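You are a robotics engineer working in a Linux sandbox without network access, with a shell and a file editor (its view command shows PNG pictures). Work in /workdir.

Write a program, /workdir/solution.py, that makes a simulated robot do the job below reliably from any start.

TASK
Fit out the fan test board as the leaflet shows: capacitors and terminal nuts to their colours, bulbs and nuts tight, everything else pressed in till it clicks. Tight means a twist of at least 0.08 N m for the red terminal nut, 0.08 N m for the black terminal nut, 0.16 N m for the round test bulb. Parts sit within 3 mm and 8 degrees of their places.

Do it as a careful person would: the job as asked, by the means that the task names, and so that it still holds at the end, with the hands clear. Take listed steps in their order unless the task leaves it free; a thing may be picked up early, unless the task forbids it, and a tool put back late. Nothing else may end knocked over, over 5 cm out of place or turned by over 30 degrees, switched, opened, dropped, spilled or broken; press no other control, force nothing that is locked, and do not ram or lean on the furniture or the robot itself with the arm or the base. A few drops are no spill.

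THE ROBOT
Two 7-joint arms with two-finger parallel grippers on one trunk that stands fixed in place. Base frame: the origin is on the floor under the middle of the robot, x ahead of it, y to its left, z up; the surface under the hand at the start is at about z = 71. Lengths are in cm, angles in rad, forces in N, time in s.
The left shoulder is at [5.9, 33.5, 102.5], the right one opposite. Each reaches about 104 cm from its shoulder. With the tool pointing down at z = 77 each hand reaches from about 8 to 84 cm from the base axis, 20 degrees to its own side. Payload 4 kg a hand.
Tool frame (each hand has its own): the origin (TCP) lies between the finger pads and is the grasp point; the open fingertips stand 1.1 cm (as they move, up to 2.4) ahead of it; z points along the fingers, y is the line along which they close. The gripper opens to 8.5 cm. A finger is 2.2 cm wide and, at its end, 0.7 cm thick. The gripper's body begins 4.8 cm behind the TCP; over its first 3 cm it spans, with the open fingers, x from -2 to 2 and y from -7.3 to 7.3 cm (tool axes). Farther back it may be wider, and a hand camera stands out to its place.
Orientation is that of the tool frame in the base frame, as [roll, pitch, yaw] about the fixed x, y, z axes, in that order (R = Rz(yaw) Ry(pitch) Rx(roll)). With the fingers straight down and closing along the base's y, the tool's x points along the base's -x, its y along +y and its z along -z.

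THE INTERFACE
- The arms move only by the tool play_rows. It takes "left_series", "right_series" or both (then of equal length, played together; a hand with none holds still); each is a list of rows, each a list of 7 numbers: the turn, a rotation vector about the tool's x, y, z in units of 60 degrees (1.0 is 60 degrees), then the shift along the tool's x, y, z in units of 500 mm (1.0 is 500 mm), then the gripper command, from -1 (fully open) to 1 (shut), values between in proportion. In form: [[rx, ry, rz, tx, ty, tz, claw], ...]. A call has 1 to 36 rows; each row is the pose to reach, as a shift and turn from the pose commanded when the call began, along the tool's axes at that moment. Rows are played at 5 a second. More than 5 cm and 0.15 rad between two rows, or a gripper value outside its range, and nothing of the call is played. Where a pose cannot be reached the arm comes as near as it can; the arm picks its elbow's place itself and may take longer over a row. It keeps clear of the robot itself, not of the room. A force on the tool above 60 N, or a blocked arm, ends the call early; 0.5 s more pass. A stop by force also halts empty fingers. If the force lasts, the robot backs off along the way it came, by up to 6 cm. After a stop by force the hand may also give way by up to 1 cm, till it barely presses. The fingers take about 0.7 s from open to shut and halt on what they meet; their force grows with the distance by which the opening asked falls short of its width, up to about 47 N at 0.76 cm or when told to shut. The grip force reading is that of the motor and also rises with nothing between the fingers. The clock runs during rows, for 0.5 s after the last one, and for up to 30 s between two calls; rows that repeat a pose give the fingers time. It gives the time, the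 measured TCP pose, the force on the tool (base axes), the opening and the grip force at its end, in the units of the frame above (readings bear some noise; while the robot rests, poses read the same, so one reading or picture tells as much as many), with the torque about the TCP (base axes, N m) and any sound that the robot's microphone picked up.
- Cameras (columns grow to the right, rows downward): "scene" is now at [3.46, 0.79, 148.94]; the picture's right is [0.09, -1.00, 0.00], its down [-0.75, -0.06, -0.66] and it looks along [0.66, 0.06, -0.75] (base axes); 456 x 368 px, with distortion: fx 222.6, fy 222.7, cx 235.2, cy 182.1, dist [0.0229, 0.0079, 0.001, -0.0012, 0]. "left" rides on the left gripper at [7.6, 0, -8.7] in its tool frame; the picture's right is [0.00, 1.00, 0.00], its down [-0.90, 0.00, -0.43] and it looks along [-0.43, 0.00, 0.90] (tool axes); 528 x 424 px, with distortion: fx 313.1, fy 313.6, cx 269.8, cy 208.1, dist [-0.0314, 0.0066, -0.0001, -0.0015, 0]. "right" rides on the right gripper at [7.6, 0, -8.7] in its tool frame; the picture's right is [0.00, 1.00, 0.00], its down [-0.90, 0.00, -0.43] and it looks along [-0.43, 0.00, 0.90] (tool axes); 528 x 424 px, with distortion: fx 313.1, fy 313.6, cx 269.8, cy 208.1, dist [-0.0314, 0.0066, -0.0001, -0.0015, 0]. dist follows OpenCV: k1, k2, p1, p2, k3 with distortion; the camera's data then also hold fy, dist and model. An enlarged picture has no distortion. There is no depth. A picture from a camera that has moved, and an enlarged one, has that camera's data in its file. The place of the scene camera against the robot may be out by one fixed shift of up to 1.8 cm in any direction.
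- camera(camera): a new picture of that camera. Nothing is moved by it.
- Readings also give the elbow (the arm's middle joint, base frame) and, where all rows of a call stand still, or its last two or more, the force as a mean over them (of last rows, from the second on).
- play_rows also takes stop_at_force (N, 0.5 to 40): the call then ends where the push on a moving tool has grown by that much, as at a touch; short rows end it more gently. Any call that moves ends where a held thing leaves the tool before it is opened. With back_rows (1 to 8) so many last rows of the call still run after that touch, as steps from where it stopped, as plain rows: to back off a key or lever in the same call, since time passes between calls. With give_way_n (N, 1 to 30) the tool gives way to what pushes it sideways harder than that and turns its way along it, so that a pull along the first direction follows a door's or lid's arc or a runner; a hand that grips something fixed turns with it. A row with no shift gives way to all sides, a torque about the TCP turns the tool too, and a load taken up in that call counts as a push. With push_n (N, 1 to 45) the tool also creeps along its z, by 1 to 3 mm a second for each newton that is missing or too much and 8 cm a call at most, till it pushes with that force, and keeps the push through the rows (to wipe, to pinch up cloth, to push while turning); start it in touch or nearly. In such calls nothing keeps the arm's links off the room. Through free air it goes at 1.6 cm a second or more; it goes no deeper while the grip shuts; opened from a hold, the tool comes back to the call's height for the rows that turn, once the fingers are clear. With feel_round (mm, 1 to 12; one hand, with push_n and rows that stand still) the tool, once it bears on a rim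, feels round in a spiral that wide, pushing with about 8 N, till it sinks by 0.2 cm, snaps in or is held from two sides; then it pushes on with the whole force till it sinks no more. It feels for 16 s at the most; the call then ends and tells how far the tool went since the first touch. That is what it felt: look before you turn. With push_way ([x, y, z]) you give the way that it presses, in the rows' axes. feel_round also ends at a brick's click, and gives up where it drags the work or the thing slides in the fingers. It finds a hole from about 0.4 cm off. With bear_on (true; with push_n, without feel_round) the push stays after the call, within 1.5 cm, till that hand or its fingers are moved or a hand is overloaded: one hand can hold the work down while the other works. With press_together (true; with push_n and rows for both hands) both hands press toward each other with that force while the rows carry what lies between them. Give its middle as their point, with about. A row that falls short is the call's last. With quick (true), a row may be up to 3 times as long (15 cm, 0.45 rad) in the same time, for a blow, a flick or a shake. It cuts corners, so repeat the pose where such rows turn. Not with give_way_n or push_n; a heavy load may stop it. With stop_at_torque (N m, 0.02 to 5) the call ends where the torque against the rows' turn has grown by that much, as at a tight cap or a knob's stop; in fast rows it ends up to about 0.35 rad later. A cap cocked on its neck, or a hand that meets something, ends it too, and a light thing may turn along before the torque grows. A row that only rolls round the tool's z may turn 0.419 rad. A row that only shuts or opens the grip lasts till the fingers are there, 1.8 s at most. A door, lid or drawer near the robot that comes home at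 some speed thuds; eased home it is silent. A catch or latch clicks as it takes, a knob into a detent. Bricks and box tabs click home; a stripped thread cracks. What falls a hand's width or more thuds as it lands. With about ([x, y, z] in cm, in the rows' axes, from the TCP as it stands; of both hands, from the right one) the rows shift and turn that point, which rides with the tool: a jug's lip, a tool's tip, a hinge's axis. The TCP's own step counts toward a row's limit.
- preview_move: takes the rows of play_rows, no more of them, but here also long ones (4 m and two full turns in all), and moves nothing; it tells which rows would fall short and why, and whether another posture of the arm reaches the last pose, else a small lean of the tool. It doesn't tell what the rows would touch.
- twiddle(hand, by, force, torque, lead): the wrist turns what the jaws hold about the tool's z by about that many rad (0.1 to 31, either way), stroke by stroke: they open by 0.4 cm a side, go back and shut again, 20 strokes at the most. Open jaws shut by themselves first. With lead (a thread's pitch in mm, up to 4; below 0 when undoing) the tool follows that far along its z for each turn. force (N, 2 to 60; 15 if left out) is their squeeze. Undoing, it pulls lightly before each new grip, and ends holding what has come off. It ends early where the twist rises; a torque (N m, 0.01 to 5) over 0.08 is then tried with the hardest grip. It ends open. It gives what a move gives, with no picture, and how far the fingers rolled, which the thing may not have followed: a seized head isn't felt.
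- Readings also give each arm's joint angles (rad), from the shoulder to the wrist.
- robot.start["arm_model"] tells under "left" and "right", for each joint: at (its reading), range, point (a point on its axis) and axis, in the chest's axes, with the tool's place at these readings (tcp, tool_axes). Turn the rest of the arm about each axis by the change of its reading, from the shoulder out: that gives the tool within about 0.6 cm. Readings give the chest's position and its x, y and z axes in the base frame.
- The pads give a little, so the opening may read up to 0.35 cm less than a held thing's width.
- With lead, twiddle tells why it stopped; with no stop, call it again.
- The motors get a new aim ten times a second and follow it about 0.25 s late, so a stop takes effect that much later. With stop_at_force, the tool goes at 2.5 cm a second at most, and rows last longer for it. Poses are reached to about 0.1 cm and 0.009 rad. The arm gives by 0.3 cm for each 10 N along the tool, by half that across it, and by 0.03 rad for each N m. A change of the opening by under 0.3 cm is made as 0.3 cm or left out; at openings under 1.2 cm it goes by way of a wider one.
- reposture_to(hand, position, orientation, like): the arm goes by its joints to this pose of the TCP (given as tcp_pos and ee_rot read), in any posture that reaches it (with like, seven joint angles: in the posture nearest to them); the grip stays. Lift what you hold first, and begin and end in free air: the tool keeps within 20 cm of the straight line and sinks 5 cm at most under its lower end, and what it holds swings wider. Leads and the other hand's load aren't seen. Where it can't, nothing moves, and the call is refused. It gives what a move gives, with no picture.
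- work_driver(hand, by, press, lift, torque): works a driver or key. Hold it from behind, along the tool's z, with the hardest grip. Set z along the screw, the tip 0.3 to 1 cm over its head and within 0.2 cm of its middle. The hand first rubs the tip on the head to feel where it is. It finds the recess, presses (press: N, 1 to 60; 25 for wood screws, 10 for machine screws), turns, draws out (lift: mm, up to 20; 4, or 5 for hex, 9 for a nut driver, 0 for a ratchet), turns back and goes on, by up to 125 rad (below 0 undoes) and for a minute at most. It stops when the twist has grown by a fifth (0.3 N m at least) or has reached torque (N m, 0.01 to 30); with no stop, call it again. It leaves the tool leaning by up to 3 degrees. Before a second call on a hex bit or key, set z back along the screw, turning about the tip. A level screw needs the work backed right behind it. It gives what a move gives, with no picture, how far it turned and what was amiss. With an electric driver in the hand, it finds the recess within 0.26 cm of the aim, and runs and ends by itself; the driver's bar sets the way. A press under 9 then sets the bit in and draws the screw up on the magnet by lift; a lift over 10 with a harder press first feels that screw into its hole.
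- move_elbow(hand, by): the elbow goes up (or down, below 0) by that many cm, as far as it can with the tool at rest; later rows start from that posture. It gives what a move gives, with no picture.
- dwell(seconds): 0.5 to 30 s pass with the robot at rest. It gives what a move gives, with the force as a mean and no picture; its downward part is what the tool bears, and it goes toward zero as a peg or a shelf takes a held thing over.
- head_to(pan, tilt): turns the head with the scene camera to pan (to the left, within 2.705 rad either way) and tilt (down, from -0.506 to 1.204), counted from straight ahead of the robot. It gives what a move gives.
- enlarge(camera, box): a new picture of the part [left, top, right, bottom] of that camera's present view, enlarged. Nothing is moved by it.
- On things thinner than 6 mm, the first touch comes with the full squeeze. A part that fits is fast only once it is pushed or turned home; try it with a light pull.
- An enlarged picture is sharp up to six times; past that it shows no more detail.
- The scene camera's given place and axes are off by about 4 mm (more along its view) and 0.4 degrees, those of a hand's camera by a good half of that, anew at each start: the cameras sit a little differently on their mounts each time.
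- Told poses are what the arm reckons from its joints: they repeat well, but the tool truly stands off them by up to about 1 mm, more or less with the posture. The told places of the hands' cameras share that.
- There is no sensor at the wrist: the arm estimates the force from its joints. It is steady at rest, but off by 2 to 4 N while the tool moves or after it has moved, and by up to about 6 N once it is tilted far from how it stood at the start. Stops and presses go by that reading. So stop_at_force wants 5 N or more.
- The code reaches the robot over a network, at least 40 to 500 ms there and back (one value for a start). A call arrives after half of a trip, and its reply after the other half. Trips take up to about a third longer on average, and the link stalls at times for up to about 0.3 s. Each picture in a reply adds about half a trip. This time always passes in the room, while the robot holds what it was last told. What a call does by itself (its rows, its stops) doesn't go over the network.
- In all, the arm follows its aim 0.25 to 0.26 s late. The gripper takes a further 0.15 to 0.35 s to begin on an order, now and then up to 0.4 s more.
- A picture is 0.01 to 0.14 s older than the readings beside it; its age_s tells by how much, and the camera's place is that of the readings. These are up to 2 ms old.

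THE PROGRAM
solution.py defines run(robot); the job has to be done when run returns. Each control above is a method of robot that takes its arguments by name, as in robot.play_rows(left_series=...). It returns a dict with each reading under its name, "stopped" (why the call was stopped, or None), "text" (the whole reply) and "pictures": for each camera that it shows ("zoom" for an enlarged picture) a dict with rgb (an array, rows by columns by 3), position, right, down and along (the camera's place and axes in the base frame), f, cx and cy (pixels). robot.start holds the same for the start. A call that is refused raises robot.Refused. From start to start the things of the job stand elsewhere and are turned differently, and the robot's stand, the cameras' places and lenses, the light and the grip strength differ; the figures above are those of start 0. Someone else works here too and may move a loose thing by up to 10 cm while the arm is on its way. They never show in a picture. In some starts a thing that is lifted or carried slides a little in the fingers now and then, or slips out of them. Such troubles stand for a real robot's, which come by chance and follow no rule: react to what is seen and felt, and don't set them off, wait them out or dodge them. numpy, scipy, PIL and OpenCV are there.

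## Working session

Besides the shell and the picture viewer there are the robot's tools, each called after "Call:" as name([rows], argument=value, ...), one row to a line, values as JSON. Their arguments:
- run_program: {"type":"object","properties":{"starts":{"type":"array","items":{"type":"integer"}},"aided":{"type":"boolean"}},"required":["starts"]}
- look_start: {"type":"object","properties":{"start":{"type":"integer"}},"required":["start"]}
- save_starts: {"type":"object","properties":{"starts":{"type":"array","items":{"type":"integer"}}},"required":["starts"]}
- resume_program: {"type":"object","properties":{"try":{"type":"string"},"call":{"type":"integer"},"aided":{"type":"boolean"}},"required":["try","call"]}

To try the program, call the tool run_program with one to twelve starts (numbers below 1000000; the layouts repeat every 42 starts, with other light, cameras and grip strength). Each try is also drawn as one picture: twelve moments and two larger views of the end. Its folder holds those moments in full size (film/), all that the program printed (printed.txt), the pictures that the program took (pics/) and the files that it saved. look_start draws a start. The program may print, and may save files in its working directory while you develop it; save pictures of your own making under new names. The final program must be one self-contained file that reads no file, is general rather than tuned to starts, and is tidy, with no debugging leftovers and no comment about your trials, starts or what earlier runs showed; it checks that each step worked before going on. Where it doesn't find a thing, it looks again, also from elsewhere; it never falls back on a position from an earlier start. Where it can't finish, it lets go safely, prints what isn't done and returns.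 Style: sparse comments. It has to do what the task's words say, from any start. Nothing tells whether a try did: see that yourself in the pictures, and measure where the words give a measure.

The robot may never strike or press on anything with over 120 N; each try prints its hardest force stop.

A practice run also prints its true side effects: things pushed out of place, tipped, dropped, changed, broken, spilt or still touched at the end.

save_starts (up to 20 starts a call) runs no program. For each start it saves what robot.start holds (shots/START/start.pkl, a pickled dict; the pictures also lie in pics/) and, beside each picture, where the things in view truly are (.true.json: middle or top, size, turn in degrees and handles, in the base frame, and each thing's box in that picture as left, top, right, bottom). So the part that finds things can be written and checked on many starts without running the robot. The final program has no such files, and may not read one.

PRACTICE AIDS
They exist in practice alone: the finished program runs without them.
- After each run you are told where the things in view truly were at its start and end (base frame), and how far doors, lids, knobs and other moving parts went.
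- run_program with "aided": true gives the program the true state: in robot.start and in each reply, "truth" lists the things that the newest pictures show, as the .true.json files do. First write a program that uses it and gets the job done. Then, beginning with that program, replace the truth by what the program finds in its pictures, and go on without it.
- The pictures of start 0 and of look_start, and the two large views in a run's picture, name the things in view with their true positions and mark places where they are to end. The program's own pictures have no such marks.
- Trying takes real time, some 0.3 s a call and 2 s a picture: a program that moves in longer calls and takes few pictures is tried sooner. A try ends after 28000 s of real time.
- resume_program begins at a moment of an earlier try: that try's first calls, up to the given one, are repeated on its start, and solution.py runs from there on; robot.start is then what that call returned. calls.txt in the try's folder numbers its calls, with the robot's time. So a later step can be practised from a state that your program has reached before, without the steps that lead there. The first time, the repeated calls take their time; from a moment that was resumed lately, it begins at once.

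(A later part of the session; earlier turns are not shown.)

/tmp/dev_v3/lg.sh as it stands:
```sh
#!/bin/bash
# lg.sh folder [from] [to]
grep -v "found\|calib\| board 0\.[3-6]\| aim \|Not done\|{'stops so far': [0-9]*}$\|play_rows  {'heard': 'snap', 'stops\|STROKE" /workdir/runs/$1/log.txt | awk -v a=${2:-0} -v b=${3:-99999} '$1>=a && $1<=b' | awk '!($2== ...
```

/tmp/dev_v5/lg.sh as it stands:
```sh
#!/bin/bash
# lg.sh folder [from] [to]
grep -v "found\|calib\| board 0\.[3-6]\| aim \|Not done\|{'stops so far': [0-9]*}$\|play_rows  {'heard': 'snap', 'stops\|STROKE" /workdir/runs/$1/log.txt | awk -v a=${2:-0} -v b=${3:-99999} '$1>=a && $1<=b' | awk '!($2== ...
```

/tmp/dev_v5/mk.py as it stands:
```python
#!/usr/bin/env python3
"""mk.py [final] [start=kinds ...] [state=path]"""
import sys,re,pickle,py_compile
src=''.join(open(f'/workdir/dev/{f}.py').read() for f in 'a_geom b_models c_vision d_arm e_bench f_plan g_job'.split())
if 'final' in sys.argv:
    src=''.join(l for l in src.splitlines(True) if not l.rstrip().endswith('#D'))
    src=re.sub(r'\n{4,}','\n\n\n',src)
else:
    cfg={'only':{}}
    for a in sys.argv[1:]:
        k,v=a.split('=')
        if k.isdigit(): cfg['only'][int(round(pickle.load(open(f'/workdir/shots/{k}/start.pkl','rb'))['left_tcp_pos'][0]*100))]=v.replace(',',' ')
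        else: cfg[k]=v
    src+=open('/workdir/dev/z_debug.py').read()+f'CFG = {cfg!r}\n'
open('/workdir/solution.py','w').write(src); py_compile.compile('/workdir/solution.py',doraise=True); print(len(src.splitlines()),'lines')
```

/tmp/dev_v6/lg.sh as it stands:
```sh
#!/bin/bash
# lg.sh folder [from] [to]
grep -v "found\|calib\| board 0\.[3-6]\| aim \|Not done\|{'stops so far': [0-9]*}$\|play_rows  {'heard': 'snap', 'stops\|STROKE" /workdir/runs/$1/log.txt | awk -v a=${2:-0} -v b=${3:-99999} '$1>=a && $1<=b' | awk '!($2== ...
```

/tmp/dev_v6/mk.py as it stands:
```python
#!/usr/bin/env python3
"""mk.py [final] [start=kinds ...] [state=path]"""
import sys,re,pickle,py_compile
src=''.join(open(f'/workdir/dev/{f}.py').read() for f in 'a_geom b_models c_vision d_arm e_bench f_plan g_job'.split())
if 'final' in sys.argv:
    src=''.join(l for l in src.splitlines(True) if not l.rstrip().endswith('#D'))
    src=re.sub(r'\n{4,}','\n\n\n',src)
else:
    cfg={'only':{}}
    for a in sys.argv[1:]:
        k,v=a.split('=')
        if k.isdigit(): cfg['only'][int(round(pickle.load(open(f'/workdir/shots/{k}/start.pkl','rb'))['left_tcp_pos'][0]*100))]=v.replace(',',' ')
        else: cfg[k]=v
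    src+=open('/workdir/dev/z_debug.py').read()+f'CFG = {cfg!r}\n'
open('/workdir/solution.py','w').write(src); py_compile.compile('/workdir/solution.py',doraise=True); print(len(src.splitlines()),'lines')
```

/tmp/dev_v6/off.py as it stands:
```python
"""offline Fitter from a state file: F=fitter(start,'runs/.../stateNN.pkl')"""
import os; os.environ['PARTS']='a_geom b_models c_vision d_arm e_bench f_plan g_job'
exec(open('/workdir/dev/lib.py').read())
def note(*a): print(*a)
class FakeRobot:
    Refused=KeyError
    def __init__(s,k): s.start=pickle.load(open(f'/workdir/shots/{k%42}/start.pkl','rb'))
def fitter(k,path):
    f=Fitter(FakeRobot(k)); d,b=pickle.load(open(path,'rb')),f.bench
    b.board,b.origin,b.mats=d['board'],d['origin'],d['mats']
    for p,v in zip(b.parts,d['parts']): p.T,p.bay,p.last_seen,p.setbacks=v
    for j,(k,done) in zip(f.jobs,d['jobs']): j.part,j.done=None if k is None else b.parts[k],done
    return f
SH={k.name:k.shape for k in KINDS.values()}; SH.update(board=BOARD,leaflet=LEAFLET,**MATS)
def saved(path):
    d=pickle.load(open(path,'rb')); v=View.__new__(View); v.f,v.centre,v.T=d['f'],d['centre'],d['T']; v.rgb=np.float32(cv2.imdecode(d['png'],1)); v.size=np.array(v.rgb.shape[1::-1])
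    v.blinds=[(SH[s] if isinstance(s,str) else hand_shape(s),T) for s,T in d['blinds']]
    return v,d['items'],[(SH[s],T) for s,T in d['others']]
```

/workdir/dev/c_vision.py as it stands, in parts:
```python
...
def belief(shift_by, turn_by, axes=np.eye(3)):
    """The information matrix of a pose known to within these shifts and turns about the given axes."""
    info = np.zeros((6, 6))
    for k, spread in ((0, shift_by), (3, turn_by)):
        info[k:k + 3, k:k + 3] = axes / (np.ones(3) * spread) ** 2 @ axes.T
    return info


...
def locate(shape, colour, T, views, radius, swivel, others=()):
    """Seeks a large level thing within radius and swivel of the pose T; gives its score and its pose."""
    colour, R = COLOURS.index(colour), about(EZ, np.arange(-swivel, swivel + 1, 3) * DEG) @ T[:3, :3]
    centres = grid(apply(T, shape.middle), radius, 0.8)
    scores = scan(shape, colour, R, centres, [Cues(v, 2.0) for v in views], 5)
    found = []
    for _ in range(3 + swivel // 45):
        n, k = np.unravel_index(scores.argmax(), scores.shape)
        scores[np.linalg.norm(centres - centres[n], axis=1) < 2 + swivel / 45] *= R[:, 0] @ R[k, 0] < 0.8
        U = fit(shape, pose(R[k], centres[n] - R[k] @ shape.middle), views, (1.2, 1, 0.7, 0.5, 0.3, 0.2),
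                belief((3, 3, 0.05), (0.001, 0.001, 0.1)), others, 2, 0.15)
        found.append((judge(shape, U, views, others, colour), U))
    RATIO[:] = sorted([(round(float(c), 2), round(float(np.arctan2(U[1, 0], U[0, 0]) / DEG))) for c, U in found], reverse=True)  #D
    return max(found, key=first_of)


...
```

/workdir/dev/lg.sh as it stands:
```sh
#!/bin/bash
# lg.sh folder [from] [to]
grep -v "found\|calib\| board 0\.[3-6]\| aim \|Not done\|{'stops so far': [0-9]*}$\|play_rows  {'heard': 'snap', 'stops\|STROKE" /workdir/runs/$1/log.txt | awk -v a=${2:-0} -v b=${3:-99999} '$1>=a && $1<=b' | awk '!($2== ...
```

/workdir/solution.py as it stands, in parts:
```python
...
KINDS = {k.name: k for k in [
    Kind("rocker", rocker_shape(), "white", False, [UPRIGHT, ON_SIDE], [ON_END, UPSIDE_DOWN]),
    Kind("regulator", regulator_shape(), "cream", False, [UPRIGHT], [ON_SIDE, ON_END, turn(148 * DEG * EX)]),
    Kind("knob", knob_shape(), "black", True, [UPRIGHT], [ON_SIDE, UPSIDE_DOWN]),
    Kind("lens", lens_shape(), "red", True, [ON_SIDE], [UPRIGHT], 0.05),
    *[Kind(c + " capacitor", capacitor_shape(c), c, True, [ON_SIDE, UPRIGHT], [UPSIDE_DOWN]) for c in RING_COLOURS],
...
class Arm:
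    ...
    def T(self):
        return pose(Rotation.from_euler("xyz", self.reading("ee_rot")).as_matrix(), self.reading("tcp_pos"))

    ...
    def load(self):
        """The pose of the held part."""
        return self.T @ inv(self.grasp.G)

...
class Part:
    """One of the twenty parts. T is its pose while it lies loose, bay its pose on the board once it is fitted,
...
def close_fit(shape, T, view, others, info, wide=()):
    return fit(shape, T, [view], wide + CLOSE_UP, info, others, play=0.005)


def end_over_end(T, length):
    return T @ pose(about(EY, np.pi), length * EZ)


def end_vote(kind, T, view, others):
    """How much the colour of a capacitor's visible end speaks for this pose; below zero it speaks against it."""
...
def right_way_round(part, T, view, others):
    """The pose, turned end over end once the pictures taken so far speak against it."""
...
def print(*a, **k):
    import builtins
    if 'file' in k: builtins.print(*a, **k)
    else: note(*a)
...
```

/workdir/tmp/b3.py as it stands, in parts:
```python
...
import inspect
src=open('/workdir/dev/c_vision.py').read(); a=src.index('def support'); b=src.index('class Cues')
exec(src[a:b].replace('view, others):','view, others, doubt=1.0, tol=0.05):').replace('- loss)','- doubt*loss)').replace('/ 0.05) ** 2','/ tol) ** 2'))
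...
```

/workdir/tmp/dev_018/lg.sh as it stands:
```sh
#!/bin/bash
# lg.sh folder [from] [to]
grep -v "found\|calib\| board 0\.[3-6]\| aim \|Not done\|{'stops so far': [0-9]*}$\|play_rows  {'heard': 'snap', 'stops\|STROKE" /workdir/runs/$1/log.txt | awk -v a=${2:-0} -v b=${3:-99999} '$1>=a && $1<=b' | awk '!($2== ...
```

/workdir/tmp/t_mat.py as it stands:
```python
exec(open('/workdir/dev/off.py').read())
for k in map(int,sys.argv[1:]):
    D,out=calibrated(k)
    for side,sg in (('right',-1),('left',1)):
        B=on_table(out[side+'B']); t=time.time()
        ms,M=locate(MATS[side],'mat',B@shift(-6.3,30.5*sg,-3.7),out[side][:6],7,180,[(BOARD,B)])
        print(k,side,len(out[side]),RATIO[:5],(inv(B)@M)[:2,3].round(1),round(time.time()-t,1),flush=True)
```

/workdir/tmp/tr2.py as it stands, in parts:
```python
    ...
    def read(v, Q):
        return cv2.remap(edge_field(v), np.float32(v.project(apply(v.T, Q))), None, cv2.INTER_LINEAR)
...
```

```bash
cd /workdir && grep -n "def calibrated" -A14 dev/lib.py; ls tmp/*.pkl 2>/dev/null | head -20; timeout 500 python3 tmp/t_mat.py 0 1 2 3 4 5 2>&1 | tail -14
```

```text
20:def calibrated(k,zoom=False):
21-    D=load(k); B=shift(*D['B'][:2],75.5); BS=board_shape(); out={}
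22-    for side in('right','left'):
23-        vs=[View(w['pics'][0]) for w in D['views'] if w['side']==side]; T0=vs[0].T
24-        T=fit(BS,B,vs,(.5,.4,.3,.2,.15,.1),belief((1,1,.05),(.002,.002,.1)),mount=belief(.2,.004),every=2)
25-        E=inv(T0)@vs[0].T
26-        cols=[]
27-        for v in vs:
28-            P=apply(T,BS.skin[BS.skin[:,6]==COLOURS.index('plate'),:3]); uv=v.project(P); cols.append(v.sample(uv[v.shows(uv)&(uv[:,1]<250)]) if (v.shows(uv)&(uv[:,1]<250)).any() else np.zeros((0,3)))
29-        c=np.median(np.log(np.vstack(cols)+1)-np.log(np.vstack(cols)+1).mean(1,keepdims=True),0); bal=np.exp(np.array([-0.045,0,0.043])-c)
30-        out[side]=[]
31-        for w in D['views']:
32-            if w['side']==side:
33-                for p in (w['pics'][1:] if zoom else w['pics'][:1]):
34-                    out[side].append(View(p,told_pose(p)@E,bal,[(hand_shape(8.5),w['T'])] if 'hand_shape' in globals() else []))
tmp/bulbs.pkl
tmp/cand0.pkl
tmp/cand1.pkl
tmp/dd0.pkl
tmp/dd1.pkl
tmp/errs.pkl
tmp/feat.pkl
tmp/pairs.pkl
tmp/pk0.pkl
tmp/pk1.pkl
tmp/rawf0.pkl
tmp/rawf1.pkl
tmp/res.pkl
tmp/res0.pkl
tmp/res1.pkl
tmp/slid0.pkl
tmp/slid1.pkl
0 right 9 [(0.64, 0), (0.57, 180), (0.28, 90), (0.28, -90), (0.24, 180)] [ -6.3 -30.5] 1.6
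0 left 7 [(0.42, 0), (0.25, 180), (0.13, 0), (0.11, -90), (0.1, 90)] [-6.3 30.5] 2.1
1 right 9 [(0.59, 0), (0.53, 180), (0.33, 90), (0.32, -90), (0.23, -180)] [ -6.3 -30.4] 1.4
1 left 7 [(0.55, -1), (0.25, 179), (0.15, 89), (0.15, -91), (0.11, 89)] [-5.4 32.6] 1.9
2 right 9 [(0.63, 0), (0.56, 180), (0.29, 90), (0.28, -90), (0.25, 180)] [ -6.3 -30.4] 1.4
2 left 7 [(0.41, 1), (0.27, -179), (0.15, 91), (0.15, 1), (0.15, -179)] [-6.7 30.7] 2.0
3 right 9 [(0.64, 0), (0.57, -180), (0.34, 90), (0.34, -90), (0.24, 180)] [ -6.3 -30.4] 1.5
3 left 7 [(0.48, 0), (0.28, -180), (0.16, -180), (0.15, 90), (0.15, 0)] [-6.3 30.5] 2.1
4 right 9 [(0.61, 0), (0.55, 180), (0.31, -90), (0.3, 90), (0.29, 180)] [ -6.3 -30.4] 1.4
4 left 7 [(0.41, 0), (0.26, 180), (0.16, 0), (0.16, -90), (0.15, 90)] [-6.3 30.5] 2.0
5 right 9 [(0.62, 0), (0.54, 180), (0.31, 90), (0.3, -90), (0.27, 0)] [ -6.3 -30.4] 1.5
5 left 7 [(0.47, 0), (0.27, 180), (0.16, -90), (0.15, 90), (0.14, 0)] [-6.3 30.5] 2.0
```

```bash
cd /workdir && python3 - <<'E'
def sub(path, old, new):
    s=open(path).read(); assert s.count(old)==1, (path, old, s.count(old))
    open(path,'w').write(s.replace(old,new))
sub('dev/c_vision.py','''reverse=True)  #D
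    return max(found, key=first_of)
''','''reverse=True)  #D
    return max(found, key=lambda f: f[0] + 0.015 * f[1][:3, 0] @ T[:3, 0])
''')
E
cat > tmp/t_white2.py <<'E'
exec(open('/workdir/dev/off.py').read())
import glob
def note(*a): pass
kind=KINDS['white capacitor']; shape=kind.shape
fs=[f for f in sorted(glob.glob('runs/02[23]_start*/dbg/*.pkl')) if any(t in f for t in('_hand','_pick','_taker'))]
out=[]
for n,f in enumerate(fs):
    d=pickle.load(open(f,'rb'))
    if d['items'][0][0]!='white capacitor': continue
    v,it,o=saved(f); T=it[0][1]
    p=Part(kind); p.faith=0.0; U=right_way_round(p,T,v,o); a=p.faith*(1 if U is T else -1)
    W=close_fit(shape,end_over_end(T,4.6),v,o,belief(0.2,0.02)); p.faith=0.0; U=right_way_round(p,W,v,o); b=p.faith*(1 if U is W else -1)
    out.append((a,b,end_vote(kind,T,v,o),np.linalg.norm(v.eye-T[:3,3])/v.f))
    if a<0 or b>0: print(f[5:16],f.split('/')[-1][:-4],np.round(out[-1],3),flush=True)
out=np.array(out); print(len(out),'right pose: vote<0',(out[:,0]<0).sum(),'(colour alone',(out[:,2]<0).sum(),') flipped pose: vote>0',(out[:,1]>0).sum(),'pixel',np.percentile(out[:,3],[0,50,100]))
E
python3 tmp/t_white2.py; python3 dev/mk.py && python3 -c "import ast;ast.parse(open('solution.py').read())" && cp -r dev /tmp/dev_v7
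```

```text
023_start24 0555.0_080_pick [-0.91  0.23 -0.91  0.02]
023_start27 0630.5_084_pick [-0.47  0.36  0.09  0.02]
023_start29 0611.4_089_pick [-0.14 -1.   -0.14  0.02]
023_start30 0618.0_082_taker [-2.47  2.94 -1.    0.02]
023_start30 0649.5_086_taker [-2.18  2.57 -1.    0.02]
023_start30 0731.2_095_hand [-1.   -1.26 -1.    0.02]
023_start30 0734.4_096_hand [-2.    2.    1.    0.01]
189 right pose: vote<0 7 (colour alone 7 ) flipped pose: vote>0 5 pixel [0.01 0.02 0.02]
2587 lines
```

Call:
run_program(starts=[26,68,110,152,70,72,71,64], aided=false)

```text
start 26: the program ran to its end; ended at 2165 s after 1003 calls; force stops 0; side effects: none; picture: runs/026_start26/film.png
truly, at the start (base frame, cm): fan test board middle [57.6, 8.5, 74.7], turned 171.0 degrees; white rocker module middle [43.8, -23.6, 72.9], turned -99.0 degrees; white rocker module middle [59.6, -18.0, 72.9], turned -55.0 degrees; white rocker module middle [57.3, -28.4, 72.9], turned -19.0 degrees; white rocker module middle [51.4, -33.5, 72.9], turned -122.0 degrees; cream regulator module middle [42.8, -10.0, 73.7], turned -103.0 degrees; black regulator knob middle [50.2, -17.8, 72.7], turned 164.0 degrees; red neon lens middle [58.6, -11.3, 72.6], turned 17.0 degrees; white test capacitor middle [62.5, -28.6, 73.0], turned 145.0 degrees; yellow test capacitor middle [69.5, -30.6, 72.6], turned -49.0 degrees; blue test capacitor middle [74.6, -10.1, 72.2], turned -171.0 degrees; green test capacitor middle [66.8, -18.9, 73.0], turned -172.0 degrees; porcelain fuse carrier middle [58.0, 45.1, 73.7], turned -90.0 degrees; porcelain fuse carrier middle [46.6, 39.3, 72.9], turned -167.0 degrees; porcelain fuse carrier middle [53.7, 26.6, 72.8], turned 0.0 degrees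; black shorting link middle [44.7, 46.0, 72.5], turned -152.0 degrees
truly, at the end (base frame, cm): fan test board middle [57.6, 8.5, 74.7], turned 170.0 degrees; white rocker module middle [57.2, 8.6, 76.0], turned -10.0 degrees; white rocker module middle [44.4, 10.8, 76.0], turned -10.0 degrees; white rocker module middle [48.7, 10.0, 76.0], turned -10.0 degrees; white rocker module middle [52.9, 9.3, 76.0], turned 170.0 degrees; cream regulator module middle [68.6, 6.6, 76.3], turned -10.0 degrees; black regulator knob middle [68.6, 6.6, 78.0], turned -85.0 degrees; red neon lens middle [62.5, 7.7, 75.9], turned -157.0 degrees; white test capacitor middle [55.9, 1.5, 77.9], turned -127.0 degrees; yellow test capacitor middle [51.7, 2.2, 77.9], turned -169.0 degrees; blue test capacitor middle [47.5, 2.9, 77.9], turned -87.0 degrees; green test capacitor middle [43.2, 3.7, 77.9], turned -163.0 degrees; porcelain fuse carrier middle [63.3, 14.8, 77.6], turned 170.0 degrees; porcelain fuse carrier middle [71.6, 13.4, 77.7], turned -10.0 degrees; porcelain fuse carrier middle [67.4, 14.1, 77.7], turned -10.0 degrees; black shorting link middle [58.4, 15.7, 76.3], turned 170.0 degrees

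start 68: the program ran to its end; ended at 3345 s after 1839 calls; force stops 0; side effects: none; picture: runs/026_start68/film.png
truly, at the start (base frame, cm): fan test board middle [57.5, 8.5, 74.7], turned 171.0 degrees; white rocker module middle [43.8, -23.6, 72.9], turned -99.0 degrees; white rocker module middle [59.6, -18.0, 72.9], turned -55.0 degrees; white rocker module middle [57.3, -28.4, 72.9], turned -19.0 degrees; white rocker module middle [51.4, -33.5, 72.9], turned -122.0 degrees; cream regulator module middle [42.8, -10.0, 73.7], turned -103.0 degrees; black regulator knob middle [50.2, -17.8, 72.7], turned 164.0 degrees; red neon lens middle [58.6, -11.3, 72.6], turned 17.0 degrees; white test capacitor middle [62.5, -28.6, 73.0], turned 145.0 degrees; yellow test capacitor middle [69.5, -30.6, 72.6], turned -49.0 degrees; blue test capacitor middle [74.6, -10.1, 72.2], turned -171.0 degrees; green test capacitor middle [66.8, -18.9, 73.0], turned -172.0 degrees; porcelain fuse carrier middle [58.0, 45.1, 73.7], turned -90.0 degrees; porcelain fuse carrier middle [46.6, 39.3, 72.9], turned -167.0 degrees; porcelain fuse carrier middle [53.7, 26.6, 72.8], turned 0.0 degrees; black shorting link middle [44.7, 46.0, 72.5], turned -152.0 degrees
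truly, at the end (base frame, cm): fan test board middle [57.5, 8.6, 74.7], turned 170.0 degrees; white rocker module middle [44.4, 10.8, 76.0], turned 170.0 degrees; white rocker module middle [57.1, 8.6, 76.1], turned 170.0 degrees; white rocker module middle [52.9, 9.3, 76.0], turned 170.0 degrees; white rocker module middle [48.6, 10.1, 76.0], turned 171.0 degrees; cream regulator module middle [68.6, 6.7, 76.3], turned 170.0 degrees; black regulator knob middle [68.6, 6.7, 78.0], turned -55.0 degrees; red neon lens middle [61.3, 0.8, 77.6], turned 71.0 degrees; white test capacitor middle [55.9, 1.5, 77.9], turned -65.0 degrees; yellow test capacitor middle [51.7, 2.2, 77.9], turned 17.0 degrees; blue test capacitor middle [47.5, 2.9, 77.9], turned 96.0 degrees; green test capacitor middle [43.2, 3.7, 77.9], turned -42.0 degrees; porcelain fuse carrier middle [63.3, 14.9, 77.7], turned 170.0 degrees; porcelain fuse carrier middle [71.5, 13.5, 77.6], turned -10.0 degrees; porcelain fuse carrier middle [67.4, 14.2, 77.6], turned 170.0 degrees; black shorting link middle [58.3, 15.7, 76.3], turned 170.0 degrees

start 110: the program ran to its end; ended at 1963 s after 990 calls; force stops 1, the hardest at 60 N; side effects: none; picture: runs/026_start110/film.png
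truly, at the start (base frame, cm): fan test board middle [57.5, 8.5, 74.7], turned 171.0 degrees; white rocker module middle [43.8, -23.6, 72.9], turned -99.0 degrees; white rocker module middle [59.6, -18.0, 72.9], turned -55.0 degrees; white rocker module middle [57.3, -28.4, 72.9], turned -19.0 degrees; white rocker module middle [51.4, -33.5, 72.9], turned -122.0 degrees; cream regulator module middle [42.8, -10.0, 73.7], turned -103.0 degrees; black regulator knob middle [50.2, -17.8, 72.7], turned 164.0 degrees; red neon lens middle [58.6, -11.3, 72.6], turned 17.0 degrees; white test capacitor middle [62.5, -28.6, 73.0], turned 145.0 degrees; yellow test capacitor middle [69.5, -30.6, 72.6], turned -49.0 degrees; blue test capacitor middle [74.6, -10.1, 72.2], turned -171.0 degrees; green test capacitor middle [66.8, -18.9, 73.0], turned -172.0 degrees; porcelain fuse carrier middle [58.0, 45.1, 73.7], turned -90.0 degrees; porcelain fuse carrier middle [46.6, 39.3, 72.9], turned -167.0 degrees; porcelain fuse carrier middle [53.7, 26.6, 72.8], turned 0.0 degrees; black shorting link middle [44.7, 46.0, 72.5], turned -152.0 degrees
truly, at the end (base frame, cm): fan test board middle [57.5, 8.5, 74.7], turned 170.0 degrees; white rocker module middle [57.1, 8.5, 76.0], turned -10.0 degrees; white rocker module middle [44.4, 10.7, 76.0], turned 171.0 degrees; white rocker module middle [48.6, 10.0, 76.0], turned 171.0 degrees; white rocker module middle [52.9, 9.3, 76.0], turned -10.0 degrees; cream regulator module middle [68.5, 6.6, 76.3], turned 170.0 degrees; black regulator knob middle [68.5, 6.6, 78.0], turned -174.0 degrees; red neon lens middle [62.4, 7.7, 75.9], turned 174.0 degrees; white test capacitor middle [55.9, 1.5, 77.9], turned 128.0 degrees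; yellow test capacitor middle [51.7, 2.2, 77.9], turned -86.0 degrees; blue test capacitor middle [47.4, 2.9, 77.9], turned -86.0 degrees; green test capacitor middle [43.2, 3.6, 77.9], turned -156.0 degrees; porcelain fuse carrier middle [63.2, 14.8, 77.7], turned -10.0 degrees; porcelain fuse carrier middle [71.5, 13.4, 77.6], turned -10.0 degrees; porcelain fuse carrier middle [67.4, 14.1, 77.7], turned 170.0 degrees; black shorting link middle [58.3, 15.7, 76.3], turned 170.0 degrees

start 152: the program ran to its end; ended at 1982 s after 936 calls; force stops 0; side effects: none; picture: runs/026_start152/film.png
truly, at the start (base frame, cm): fan test board middle [57.5, 8.5, 74.7], turned 171.0 degrees; white rocker module middle [43.8, -23.6, 72.9], turned -99.0 degrees; white rocker module middle [59.6, -18.0, 72.9], turned -55.0 degrees; white rocker module middle [57.3, -28.4, 72.9], turned -19.0 degrees; white rocker module middle [51.4, -33.5, 72.9], turned -122.0 degrees; cream regulator module middle [42.8, -10.0, 73.7], turned -103.0 degrees; black regulator knob middle [50.2, -17.8, 72.7], turned 164.0 degrees; red neon lens middle [58.6, -11.3, 72.6], turned 17.0 degrees; white test capacitor middle [62.5, -28.6, 73.0], turned 145.0 degrees; yellow test capacitor middle [69.5, -30.6, 72.6], turned -49.0 degrees; blue test capacitor middle [74.6, -10.1, 72.2], turned -171.0 degrees; green test capacitor middle [66.8, -18.9, 73.0], turned -172.0 degrees; porcelain fuse carrier middle [58.0, 45.1, 73.7], turned -90.0 degrees; porcelain fuse carrier middle [46.6, 39.3, 72.9], turned -167.0 degrees; porcelain fuse carrier middle [53.7, 26.6, 72.8], turned 0.0 degrees; black shorting link middle [44.7, 46.0, 72.5], turned -152.0 degrees
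truly, at the end (base frame, cm): fan test board middle [57.6, 8.5, 74.7], turned 170.0 degrees; white rocker module middle [57.2, 8.6, 76.0], turned -10.0 degrees; white rocker module middle [44.5, 10.8, 76.0], turned 171.0 degrees; white rocker module middle [52.9, 9.3, 76.0], turned 170.0 degrees; white rocker module middle [48.7, 10.1, 76.0], turned -10.0 degrees; cream regulator module middle [68.6, 6.6, 76.3], turned -10.0 degrees; black regulator knob middle [68.6, 6.6, 78.0], turned -101.0 degrees; red neon lens middle [62.5, 7.7, 75.9], turned 99.0 degrees; white test capacitor middle [55.9, 1.5, 77.9], turned 23.0 degrees; yellow test capacitor middle [51.7, 2.2, 77.9], turned 27.0 degrees; blue test capacitor middle [47.5, 3.0, 77.9], turned 95.0 degrees; green test capacitor middle [43.2, 3.7, 77.9], turned 39.0 degrees; porcelain fuse carrier middle [63.3, 14.8, 77.7], turned -10.0 degrees; porcelain fuse carrier middle [71.6, 13.4, 77.7], turned -10.0 degrees; porcelain fuse carrier middle [67.5, 14.1, 77.6], turned -10.0 degrees; black shorting link middle [58.4, 15.7, 76.3], turned 170.0 degrees

start 70: the program ran to its end; ended at 2811 s after 1405 calls; force stops 0; side effects: none; picture: runs/026_start70/film.png
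truly, at the start (base frame, cm): fan test board middle [55.5, -11.0, 74.7], turned -90.0 degrees; white rocker module middle [51.2, -32.2, 73.3], turned -90.0 degrees; white rocker module middle [48.2, -39.1, 72.9], turned -162.0 degrees; white rocker module middle [54.8, -46.4, 72.9], turned -180.0 degrees; white rocker module middle [35.9, -44.4, 72.9], turned 177.0 degrees; cream regulator module middle [38.6, -35.2, 73.7], turned 12.0 degrees; black regulator knob middle [39.4, -20.3, 71.9], turned 174.0 degrees; red neon lens middle [44.0, -40.5, 72.6], turned -56.0 degrees; white test capacitor middle [60.1, -34.7, 73.0], turned -30.0 degrees; yellow test capacitor middle [65.6, -50.0, 72.2], turned 167.0 degrees; blue test capacitor middle [66.5, -38.3, 72.2], turned -112.0 degrees; green test capacitor middle [68.7, -35.6, 72.2], turned 84.0 degrees; porcelain fuse carrier middle [49.7, 27.5, 73.7], turned -90.0 degrees; porcelain fuse carrier middle [36.9, 5.4, 72.5], turned -109.0 degrees; porcelain fuse carrier middle [45.5, 14.9, 72.8], turned 10.0 degrees; black shorting link middle [37.1, 29.0, 72.5], turned 171.0 degrees
truly, at the end (base frame, cm): fan test board middle [55.5, -10.9, 74.7], turned -90.0 degrees; white rocker module middle [55.5, -11.3, 76.0], turned 90.0 degrees; white rocker module middle [55.4, -15.6, 76.0], turned -90.0 degrees; white rocker module middle [55.4, -24.2, 76.0], turned -90.0 degrees; white rocker module middle [55.4, -19.9, 76.0], turned -90.0 degrees; cream regulator module middle [55.5, 0.3, 76.3], turned 90.0 degrees; black regulator knob middle [55.5, 0.3, 78.0], turned -141.0 degrees; red neon lens middle [55.5, -5.9, 75.9], turned -27.0 degrees; white test capacitor middle [62.7, -11.4, 77.9], turned -69.0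 degrees; yellow test capacitor middle [62.6, -15.7, 77.9], turned -136.0 degrees; blue test capacitor middle [62.6, -20.0, 77.9], turned -141.0 degrees; green test capacitor middle [62.6, -24.3, 77.9], turned 147.0 degrees; porcelain fuse carrier middle [48.3, -6.3, 77.7], turned -90.0 degrees; porcelain fuse carrier middle [48.3, 2.1, 77.7], turned -90.0 degrees; porcelain fuse carrier middle [48.3, -2.1, 77.7], turned -90.0 degrees; black shorting link middle [48.2, -15.6, 76.3], turned 90.0 degrees

start 72: the program ran to its end; ended at 1990 s after 869 calls; force stops 0; side effects: none; picture: runs/026_start72/film.png
truly, at the start (base frame, cm): fan test board middle [60.5, 9.0, 74.7], turned -90.0 degrees; white rocker module middle [43.8, -18.6, 72.9], turned -95.0 degrees; white rocker module middle [55.6, -28.7, 72.9], turned -169.0 degrees; white rocker module middle [51.5, -26.7, 72.9], turned -176.0 degrees; white rocker module middle [54.3, -35.7, 72.6], turned -90.0 degrees; cream regulator module middle [44.8, -1.0, 72.9], turned -110.0 degrees; black regulator knob middle [45.3, -6.8, 71.9], turned 0.0 degrees; red neon lens middle [47.1, -13.7, 72.6], turned -60.0 degrees; white test capacitor middle [62.5, -23.2, 73.0], turned -152.0 degrees; yellow test capacitor middle [75.5, -10.0, 72.2], turned 25.0 degrees; blue test capacitor middle [63.9, -17.0, 73.0], turned 82.0 degrees; green test capacitor middle [73.5, -19.7, 72.2], turned 2.0 degrees; porcelain fuse carrier middle [57.5, 48.0, 73.7], turned -89.0 degrees; porcelain fuse carrier middle [44.8, 35.8, 72.8], turned 28.0 degrees; porcelain fuse carrier middle [57.7, 32.0, 73.7], turned -89.0 degrees; black shorting link middle [51.7, 48.3, 72.5], turned 153.0 degrees
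truly, at the end (base frame, cm): fan test board middle [60.5, 9.0, 74.7], turned -90.0 degrees; white rocker module middle [60.5, 0.0, 76.0], turned 90.0 degrees; white rocker module middle [60.5, 8.6, 76.0], turned 90.0 degrees; white rocker module middle [60.5, 4.3, 76.0], turned -90.0 degrees; white rocker module middle [60.5, -4.3, 76.0], turned -90.0 degrees; cream regulator module middle [60.6, 20.2, 76.3], turned -90.0 degrees; black regulator knob middle [60.6, 20.2, 78.0], turned -46.0 degrees; red neon lens middle [60.6, 14.0, 75.9], turned 116.0 degrees; white test capacitor middle [67.7, 8.6, 77.9], turned 108.0 degrees; yellow test capacitor middle [67.7, 4.3, 77.9], turned -44.0 degrees; blue test capacitor middle [67.7, 0.0, 77.9], turned -44.0 degrees; green test capacitor middle [67.7, -4.3, 77.9], turned -45.0 degrees; porcelain fuse carrier middle [53.3, 17.8, 77.8], turned -90.0 degrees; porcelain fuse carrier middle [53.4, 22.0, 77.7], turned 90.0 degrees; porcelain fuse carrier middle [53.4, 13.6, 77.6], turned -90.0 degrees; black shorting link middle [53.3, 8.6, 76.3], turned 90.0 degrees

start 71: the program ran to its end; ended at 2416 s after 1479 calls; force stops 1, the hardest at 60 N; side effects: none; picture: runs/026_start71/film.png
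truly, at the start (base frame, cm): fan test board middle [60.5, -11.0, 74.7], turned -90.0 degrees; white rocker module middle [56.2, -32.2, 73.3], turned -90.0 degrees; white rocker module middle [56.2, -38.4, 73.3], turned -90.0 degrees; white rocker module middle [46.7, -43.2, 72.9], turned -155.0 degrees; white rocker module middle [47.1, -55.5, 72.4], turned -93.0 degrees; cream regulator module middle [48.5, -37.4, 73.7], turned -91.0 degrees; black regulator knob middle [52.9, -48.9, 72.7], turned 170.0 degrees; red neon lens middle [46.3, -27.6, 71.8], turned 168.0 degrees; white test capacitor middle [80.1, -40.2, 72.2], turned 72.0 degrees; yellow test capacitor middle [74.3, -41.6, 72.2], turned 113.0 degrees; blue test capacitor middle [70.2, -40.1, 72.2], turned -6.0 degrees; green test capacitor middle [75.8, -30.3, 72.2], turned -144.0 degrees; porcelain fuse carrier middle [53.6, 26.0, 72.8], turned 17.0 degrees; porcelain fuse carrier middle [55.9, 21.5, 73.7], turned -88.0 degrees; porcelain fuse carrier middle [53.6, 16.4, 72.8], turned 35.0 degrees; black shorting link middle [43.7, 29.4, 72.5], turned -169.0 degrees
truly, at the end (base frame, cm): fan test board middle [60.4, -11.0, 74.7], turned -90.0 degrees; white rocker module middle [60.4, -11.4, 76.0], turned 90.0 degrees; white rocker module middle [60.4, -15.7, 76.0], turned 90.0 degrees; white rocker module middle [60.4, -24.3, 76.0], turned 90.0 degrees; white rocker module middle [60.4, -20.0, 76.0], turned 90.0 degrees; cream regulator module middle [60.4, 0.2, 76.3], turned -90.0 degrees; black regulator knob middle [60.4, 0.2, 78.0], turned -115.0 degrees; red neon lens middle [60.4, -6.0, 75.9], turned -145.0 degrees; white test capacitor middle [67.6, -11.4, 77.9], turned -43.0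 degrees; yellow test capacitor middle [67.6, -15.7, 77.9], turned -34.0 degrees; blue test capacitor middle [67.6, -20.0, 77.9], turned 9.0 degrees; green test capacitor middle [67.6, -24.3, 78.0], turned 40.0 degrees; porcelain fuse carrier middle [53.2, -2.2, 77.7], turned -90.0 degrees; porcelain fuse carrier middle [53.2, -6.4, 77.7], turned -90.0 degrees; porcelain fuse carrier middle [53.2, 2.0, 77.7], turned -90.0 degrees; black shorting link middle [53.2, -15.7, 76.3], turned 90.0 degrees

start 64: the program ran to its end; ended at 1972 s after 949 calls; force stops 0; side effects: none; picture: runs/026_start64/film.png
truly, at the start (base frame, cm): fan test board middle [60.5, -6.0, 74.7], turned -90.0 degrees; white rocker module middle [60.2, -29.2, 72.9], turned 2.0 degrees; white rocker module middle [50.6, -43.3, 72.9], turned 29.0 degrees; white rocker module middle [43.4, -19.3, 72.1], turned 92.0 degrees; white rocker module middle [41.1, -46.1, 72.9], turned -179.0 degrees; cream regulator module middle [42.2, -33.4, 73.7], turned 123.0 degrees; black regulator knob middle [54.2, -36.3, 72.7], turned -60.0 degrees; red neon lens middle [60.8, -34.2, 72.6], turned -11.0 degrees; white test capacitor middle [69.3, -38.7, 72.6], turned -50.0 degrees; yellow test capacitor middle [71.6, -32.3, 72.2], turned -175.0 degrees; blue test capacitor middle [70.8, -44.6, 72.2], turned 37.0 degrees; green test capacitor middle [64.9, -24.7, 73.0], turned -3.0 degrees; porcelain fuse carrier middle [56.9, 33.0, 73.7], turned -91.0 degrees; porcelain fuse carrier middle [49.6, 21.2, 72.8], turned 173.0 degrees; porcelain fuse carrier middle [44.9, 9.4, 72.0], turned -150.0 degrees; black shorting link middle [44.1, 31.8, 72.5], turned 141.0 degrees
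truly, at the end (base frame, cm): fan test board middle [60.4, -6.0, 74.7], turned -90.0 degrees; white rocker module middle [60.3, -15.0, 76.0], turned -90.0 degrees; white rocker module middle [60.3, -19.3, 76.0], turned -90.0 degrees; white rocker module middle [60.4, -10.7, 76.0], turned 90.0 degrees; white rocker module middle [60.4, -6.4, 76.0], turned 89.0 degrees; cream regulator module middle [60.5, 5.2, 76.3], turned 90.0 degrees; black regulator knob middle [60.5, 5.2, 78.0], turned 30.0 degrees; red neon lens middle [60.4, -1.0, 75.9], turned -101.0 degrees; white test capacitor middle [67.6, -6.5, 77.9], turned -6.0 degrees; yellow test capacitor middle [67.6, -10.8, 78.0], turned -135.0 degrees; blue test capacitor middle [67.5, -15.1, 77.9], turned 16.0 degrees; green test capacitor middle [67.5, -19.4, 77.9], turned -163.0 degrees; porcelain fuse carrier middle [53.2, -1.3, 77.7], turned 90.0 degrees; porcelain fuse carrier middle [53.3, 2.9, 77.6], turned 90.0 degrees; porcelain fuse carrier middle [53.3, 7.1, 77.6], turned 90.0 degrees; black shorting link middle [53.2, -10.6, 76.3], turned 90.0 degrees
```

```bash
cd /workdir; for d in runs/026_start*; do echo "== $d"; grep -E "SETBACK|Not done|Traceback|END|nudge|> shift|RELAXED|SWUNG|blocked|passed its limit|UNWIND|REFUSED|SCREWED" $d/log.txt | cut -c1-170; done
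```

```text
== runs/026_start110
  269.3     ! left play_rows stopped in row 6 (left hand): the force on the tool passed its limit at 60 N (the readings are from after the  {'heard': 'snap'}
  675.4 SETBACK the yellow capacitor is not where it was
  984.6  > shift left 0.8 w 4.6 (array([45.9, 39.1, 74.3]), 'tilt', 8) 0.5
 1011.6  > shift left 0.8 w 4.6 (array([54.3, 53.4, 73.4]), 'tilt', 0) 0.5
 1414.7   SCREWED red nut 39.22 True
 1618.6   SCREWED black nut 38.09 True
 1768.9   SCREWED bulb 18.06 True
 1955.9   SCREWED bulb 18.48 True
 1963.1 END cpu 97 real 2525
== runs/026_start152
  995.5  > shift left 0.4 w 4.6 (array([46.4, 39.3, 74.3]), 'tilt', 7) 0.5
 1021.5  > shift left 0.4 w 4.6 (array([54.5, 53. , 73.4]), 'tilt', 0) 0.5
 1443.4   SCREWED red nut 39.6 True
 1620.3   SCREWED black nut 40.99 True
 1789.0   SCREWED bulb 18.32 True
 1975.0   SCREWED bulb 18.47 True
 1982.1 END cpu 95 real 2561
== runs/026_start26
  641.8 SETBACK the fingers missed the white capacitor
 1092.1  > shift left 0.4 w 4.6 (array([46.5, 39.3, 74.3]), 'tilt', 7) 0.5
 1121.2  > shift left 0.4 w 4.6 (array([54.6, 53. , 73.5]), 'tilt', 0) 0.5
 1543.4   SCREWED red nut 39.68 True
 1771.2   SCREWED black nut 38.06 True
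 1943.5   SCREWED bulb 17.87 True
 2157.1   SCREWED bulb 18.46 True
 2164.4 END cpu 107 real 2741
== runs/026_start64
 1411.0   SCREWED red nut 38.7 True
 1627.1   SCREWED black nut 38.07 True
 1801.3   SCREWED bulb 18.43 True
 1964.4   SCREWED bulb 18.15 True
 1972.0 END cpu 82 real 2689
== runs/026_start68
  212.8 SETBACK the rocker is not where it was
  587.5 SETBACK the lens slipped
  613.5 SETBACK the fingers missed the lens
  855.1 SETBACK the yellow capacitor slipped
 1206.9  > shift left 0.5 w 4.6 (array([46.4, 39.2, 74.4]), 'tilt', 9) 0.5
 1237.0  > shift left 0.4 w 4.6 (array([54.5, 53. , 73.4]), 'tilt', 0) 0.5
 1648.3   SCREWED red nut 39.58 True
 1853.0   SCREWED black nut 38.06 True
 1987.1 SETBACK the bulb does not go in
 2069.0 SETBACK the bulb does not go in
 2124.0 SETBACK the bulb is not where it was
 2160.8 SETBACK the fingers missed the bulb
 2196.7 SETBACK the fingers missed the bulb
 2291.2 SETBACK the bulb is not where it was
 2444.3 SETBACK the fingers missed the bulb
 2482.2 SETBACK the fingers missed the bulb
 2780.5 SETBACK the fingers missed the bulb
 2826.2 SETBACK the fingers missed the bulb
 2855.4 SETBACK the bulb is not where it was
 3018.1 SETBACK the bulb is not where it was
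 3047.6 SETBACK the bulb is not where it was
 3078.5 SETBACK the bulb is not where it was
 3107.8 SETBACK the bulb is not where it was
 3137.8 SETBACK the bulb is not where it was
 3169.1 SETBACK the bulb is not where it was
 3200.8 SETBACK the bulb is not where it was
 3345.2 Not done: lens at (0.0, 5.0) on the board
 3345.2 Not done: bulb at (7.2, 5.5) on the board
 3345.2 Not done: bulb at (7.2, 12.2) on the board
 3345.2 END cpu 347 real 3923
== runs/026_start70
  751.2 SETBACK the green capacitor slipped
 1074.6  > shift right 0.9 w 2.44 (array([38.7, 24.8, 74.7]), 'tilt', 1) 0.5
 1140.3 SETBACK the link slipped
 1159.8  > nudge right [ 48.9  -28.77  75.24] [1.2 0.  0. ]
 1186.3   RELAXED 2 inf
 1186.3 SETBACK there is no way to take the link
 1200.9  > nudge right [ 49.3  -28.68  75.2 ] [1.2 0.  0. ]
 1226.5  > nudge right [ 49.51 -28.66  75.19] [1.2 0.  0. ]
 1254.5   RELAXED 5 10.11
 1254.5  > shift right 10.1 w 3.5 (array([ 53. , -28.6,  74.3]), 'tilt', 5) 0.5
 1266.2 SETBACK the fingers missed the link
 1277.0  > nudge right [ 49.8  -28.67  75.11] [1.2 0.  0. ]
 1305.0  > nudge right [ 50.3  -28.69  75.2 ] [1.2 0.  0. ]
 1329.0   RELAXED 8 inf
 1329.0 SETBACK there is no way to take the link
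 1342.3  > nudge right [ 51.17 -28.72  75.19] [1.2 0.  0. ]
 1367.0  > nudge right [ 51.37 -28.82  75.06] [1.2 0.  0. ]
 1392.4   RELAXED 11 inf
 1392.4 SETBACK there is no way to take the link
 1406.7  > nudge right [ 52.83 -28.72  75.21] [1.2 0.  0. ]
 1433.7  > nudge right [ 60.56 -28.49  75.25] [-1.2  0.   0. ]
 1460.4   RELAXED 14 inf
 1460.4 SETBACK there is no way to take the link
 1474.5  > nudge right [ 53.42 -28.72  75.19] [1.2 0.  0. ]
 1500.8  > nudge right [ 54.01 -28.69  75.15] [1.2 0.  0. ]
 1530.6   RELAXED 17 inf
 1530.6 SETBACK there is no way to take the link
 1546.3  > nudge right [ 54.64 -28.66  75.23] [1.2 0.  0. ]
 1576.4  > nudge right [ 62.34 -28.53  75.26] [-1.2  0.   0. ]
 1603.7   RELAXED 20 inf
 1603.7 SETBACK there is no way to take the link
 1778.7   SCREWED red nut 39.85 True
 1970.7   SCREWED black nut 38.07 True
 2122.5   SCREWED bulb 17.19 True
 2275.5   SCREWED bulb 17.37 True
 2277.2  > nudge right [ 55.16 -28.69  75.19] [1.2 0.  0. ]
 2306.0  > nudge right [ 55.48 -28.67  75.14] [1.2 0.  0. ]
 2333.2   RELAXED 23 inf
 2333.2 SETBACK there is no way to take the link
 2346.2  > nudge right [ 56.02 -28.69  75.14] [1.2 0.  0. ]
 2373.8  > nudge right [ 56.26 -28.67  75.12] [1.2 0.  0. ]
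 2402.7   RELAXED 26 inf
 2402.7 SETBACK there is no way to take the link
 2416.4  > nudge right [ 56.53 -28.67  75.14] [1.2 0.  0. ]
 2445.7  > nudge right [ 57.08 -28.7   75.14] [1.2 0.  0. ]
 2476.1   RELAXED 29 inf
 2476.1 SETBACK there is no way to take the link
 2490.7  > nudge right [ 57.56 -28.7   75.16] [1.2 0.  0. ]
 2521.2  > nudge right [ 58.11 -28.69  75.11] [1.2 0.  0. ]
 2552.2   RELAXED 32 inf
 2552.2 SETBACK there is no way to take the link
 2566.9  > nudge right [ 58.64 -28.72  75.18] [1.2 0.  0. ]
 2597.9  > nudge right [ 59.15 -28.71  75.22] [1.2 0.  0. ]
 2629.4   RELAXED 35 inf
 2629.4 SETBACK there is no way to take the link
 2644.4  > nudge right [ 65.82 -28.67  75.33] [-1.2  0.   0. ]
 2672.6  > nudge right [ 58.12 -28.62  75.25] [1.2 0.  0. ]
 2703.3   RELAXED 38 11.49
 2703.3  > shift right 11.5 w 3.5 (array([ 61.6, -28.5,  74.2]), 'tilt', 4) 0.5
 2811.3 END cpu 209 real 3353
== runs/026_start71
  336.9 SETBACK the rocker does not go in
  538.8  > nudge right [ 42.86 -27.18  74.05] [1.2 0.  0. ]
  561.7  > shift right 8.5 w 2.6 (array([ 46.3, -28.5,  73.6]), 'tilt', 45) 0.5
  851.7     ! right play_rows stopped in row 5 (right hand): the force on the tool passed its limit at 60 N (the readings are from after the {'heard': 'snap'}
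 1467.3   SCREWED red nut 41.11 True
 2097.4   SCREWED black nut 37.54 True
 2248.7   SCREWED bulb 17.63 True
 2409.2   SCREWED bulb 18.14 True
 2416.3 END cpu 89 real 3177
== runs/026_start72
  462.5 SETBACK the regulator is not where it was
 1454.0   SCREWED red nut 37.53 True
 1647.1   SCREWED black nut 42.2 True
 1823.7   SCREWED bulb 17.82 True
 1981.9   SCREWED bulb 17.41 True
 1989.8 END cpu 87 real 2546
```

```bash
cd /workdir && W=170 dev/lg.sh 026_start68 540 720 | head -80; ls runs/026_start68/dbg | awk -F_ '$1>560 && $1<720' | grep jpg | tr '\n' ' '
```

```text
 545.9 sees 0.5 [0.15 0.04]
 553.7 > hand over left 3.9 w 1.7 0.5
 568.9 taker sees 0.52 [0.14 0.06 0.06]
 582.0 > insert left 1.6 w 1.7 ([62.4, 7.6, 78.4]), 'tilt', 0) 0.5
 587.5 ! left play_rows stopped in row 22 (left hand): the held thing left the tool; the commanded pose is now the measured one 
 587.5 SETBACK the lens slipped
 598.3 board moved [0. 0.07 0.01] [ -0. -0. -99.4]
 598.3 inspect [61.45 3.96 71. ] missing []
 598.3 > pick left 2.7 w 1.7 ([49.8, 16.6, 79.5]), 'tilt', 2) 0.5
 605.0 sees 0.3 [0.25 0.02]
 610.9 BAD WIDTH 0.54 1.7
 613.5 SETBACK the fingers missed the lens
 626.1 inspect [49.64 16.7 71. ] missing ['lens']
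 637.2 inspect [49.55 9.05 71. ] missing ['lens']
 651.9 inspect [49.55 28.05 71. ] missing ['lens']
 663.0 inspect [67.55 9.05 71. ] missing ['lens']
 672.7 inspect [67.55 28.05 71. ] missing ['lens']
 688.2 inspect [49.55 -9.95 71. ] missing ['lens']
 703.5 inspect [49.55 47.05 71. ] missing ['lens']
 716.6 FAITH yellow capacitor 3.84 -0.16
 716.6 inspect [67.55 -9.95 71. ] missing ['lens']
0560.4_078_hand.jpg 0568.9_079_taker.jpg 0582.0_080_hand.jpg 0598.3_081_inspect.jpg 0598.3_082_inspect.jpg 0598.3_083_inspect.jpg 0598.3_084_inspect.jpg 0605.0_085_pick.jpg 0626.1_086_inspect.jpg 0626.1_087_inspect.jpg 0626.1_088_inspect.jpg 0626.1_089_inspect.jpg 0637.2_090_inspect.jpg 0637.2_091_inspect.jpg 0637.2_092_inspect.jpg 0637.2_093_inspect.jpg 0651.9_094_inspect.jpg 0651.9_095_inspect.jpg 0651.9_096_inspect.jpg 0651.9_097_inspect.jpg 0663.0_098_inspect.jpg 0663.0_099_inspect.jpg 0663.0_100_inspect.jpg 0663.0_101_inspect.jpg 0672.7_102_inspect.jpg 0672.7_103_inspect.jpg 0672.7_104_inspect.jpg 0672.7_105_inspect.jpg 0688.2_106_inspect.jpg 0688.2_107_inspect.jpg 0688.2_108_inspect.jpg 0688.2_109_inspect.jpg 0703.5_110_inspect.jpg 0703.5_111_inspect.jpg 0703.5_112_inspect.jpg 0703.5_113_inspect.jpg 0716.6_114_inspect.jpg 0716.6_115_inspect.jpg 0716.6_116_inspect.jpg 0716.6_117_inspect.jpg 
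```

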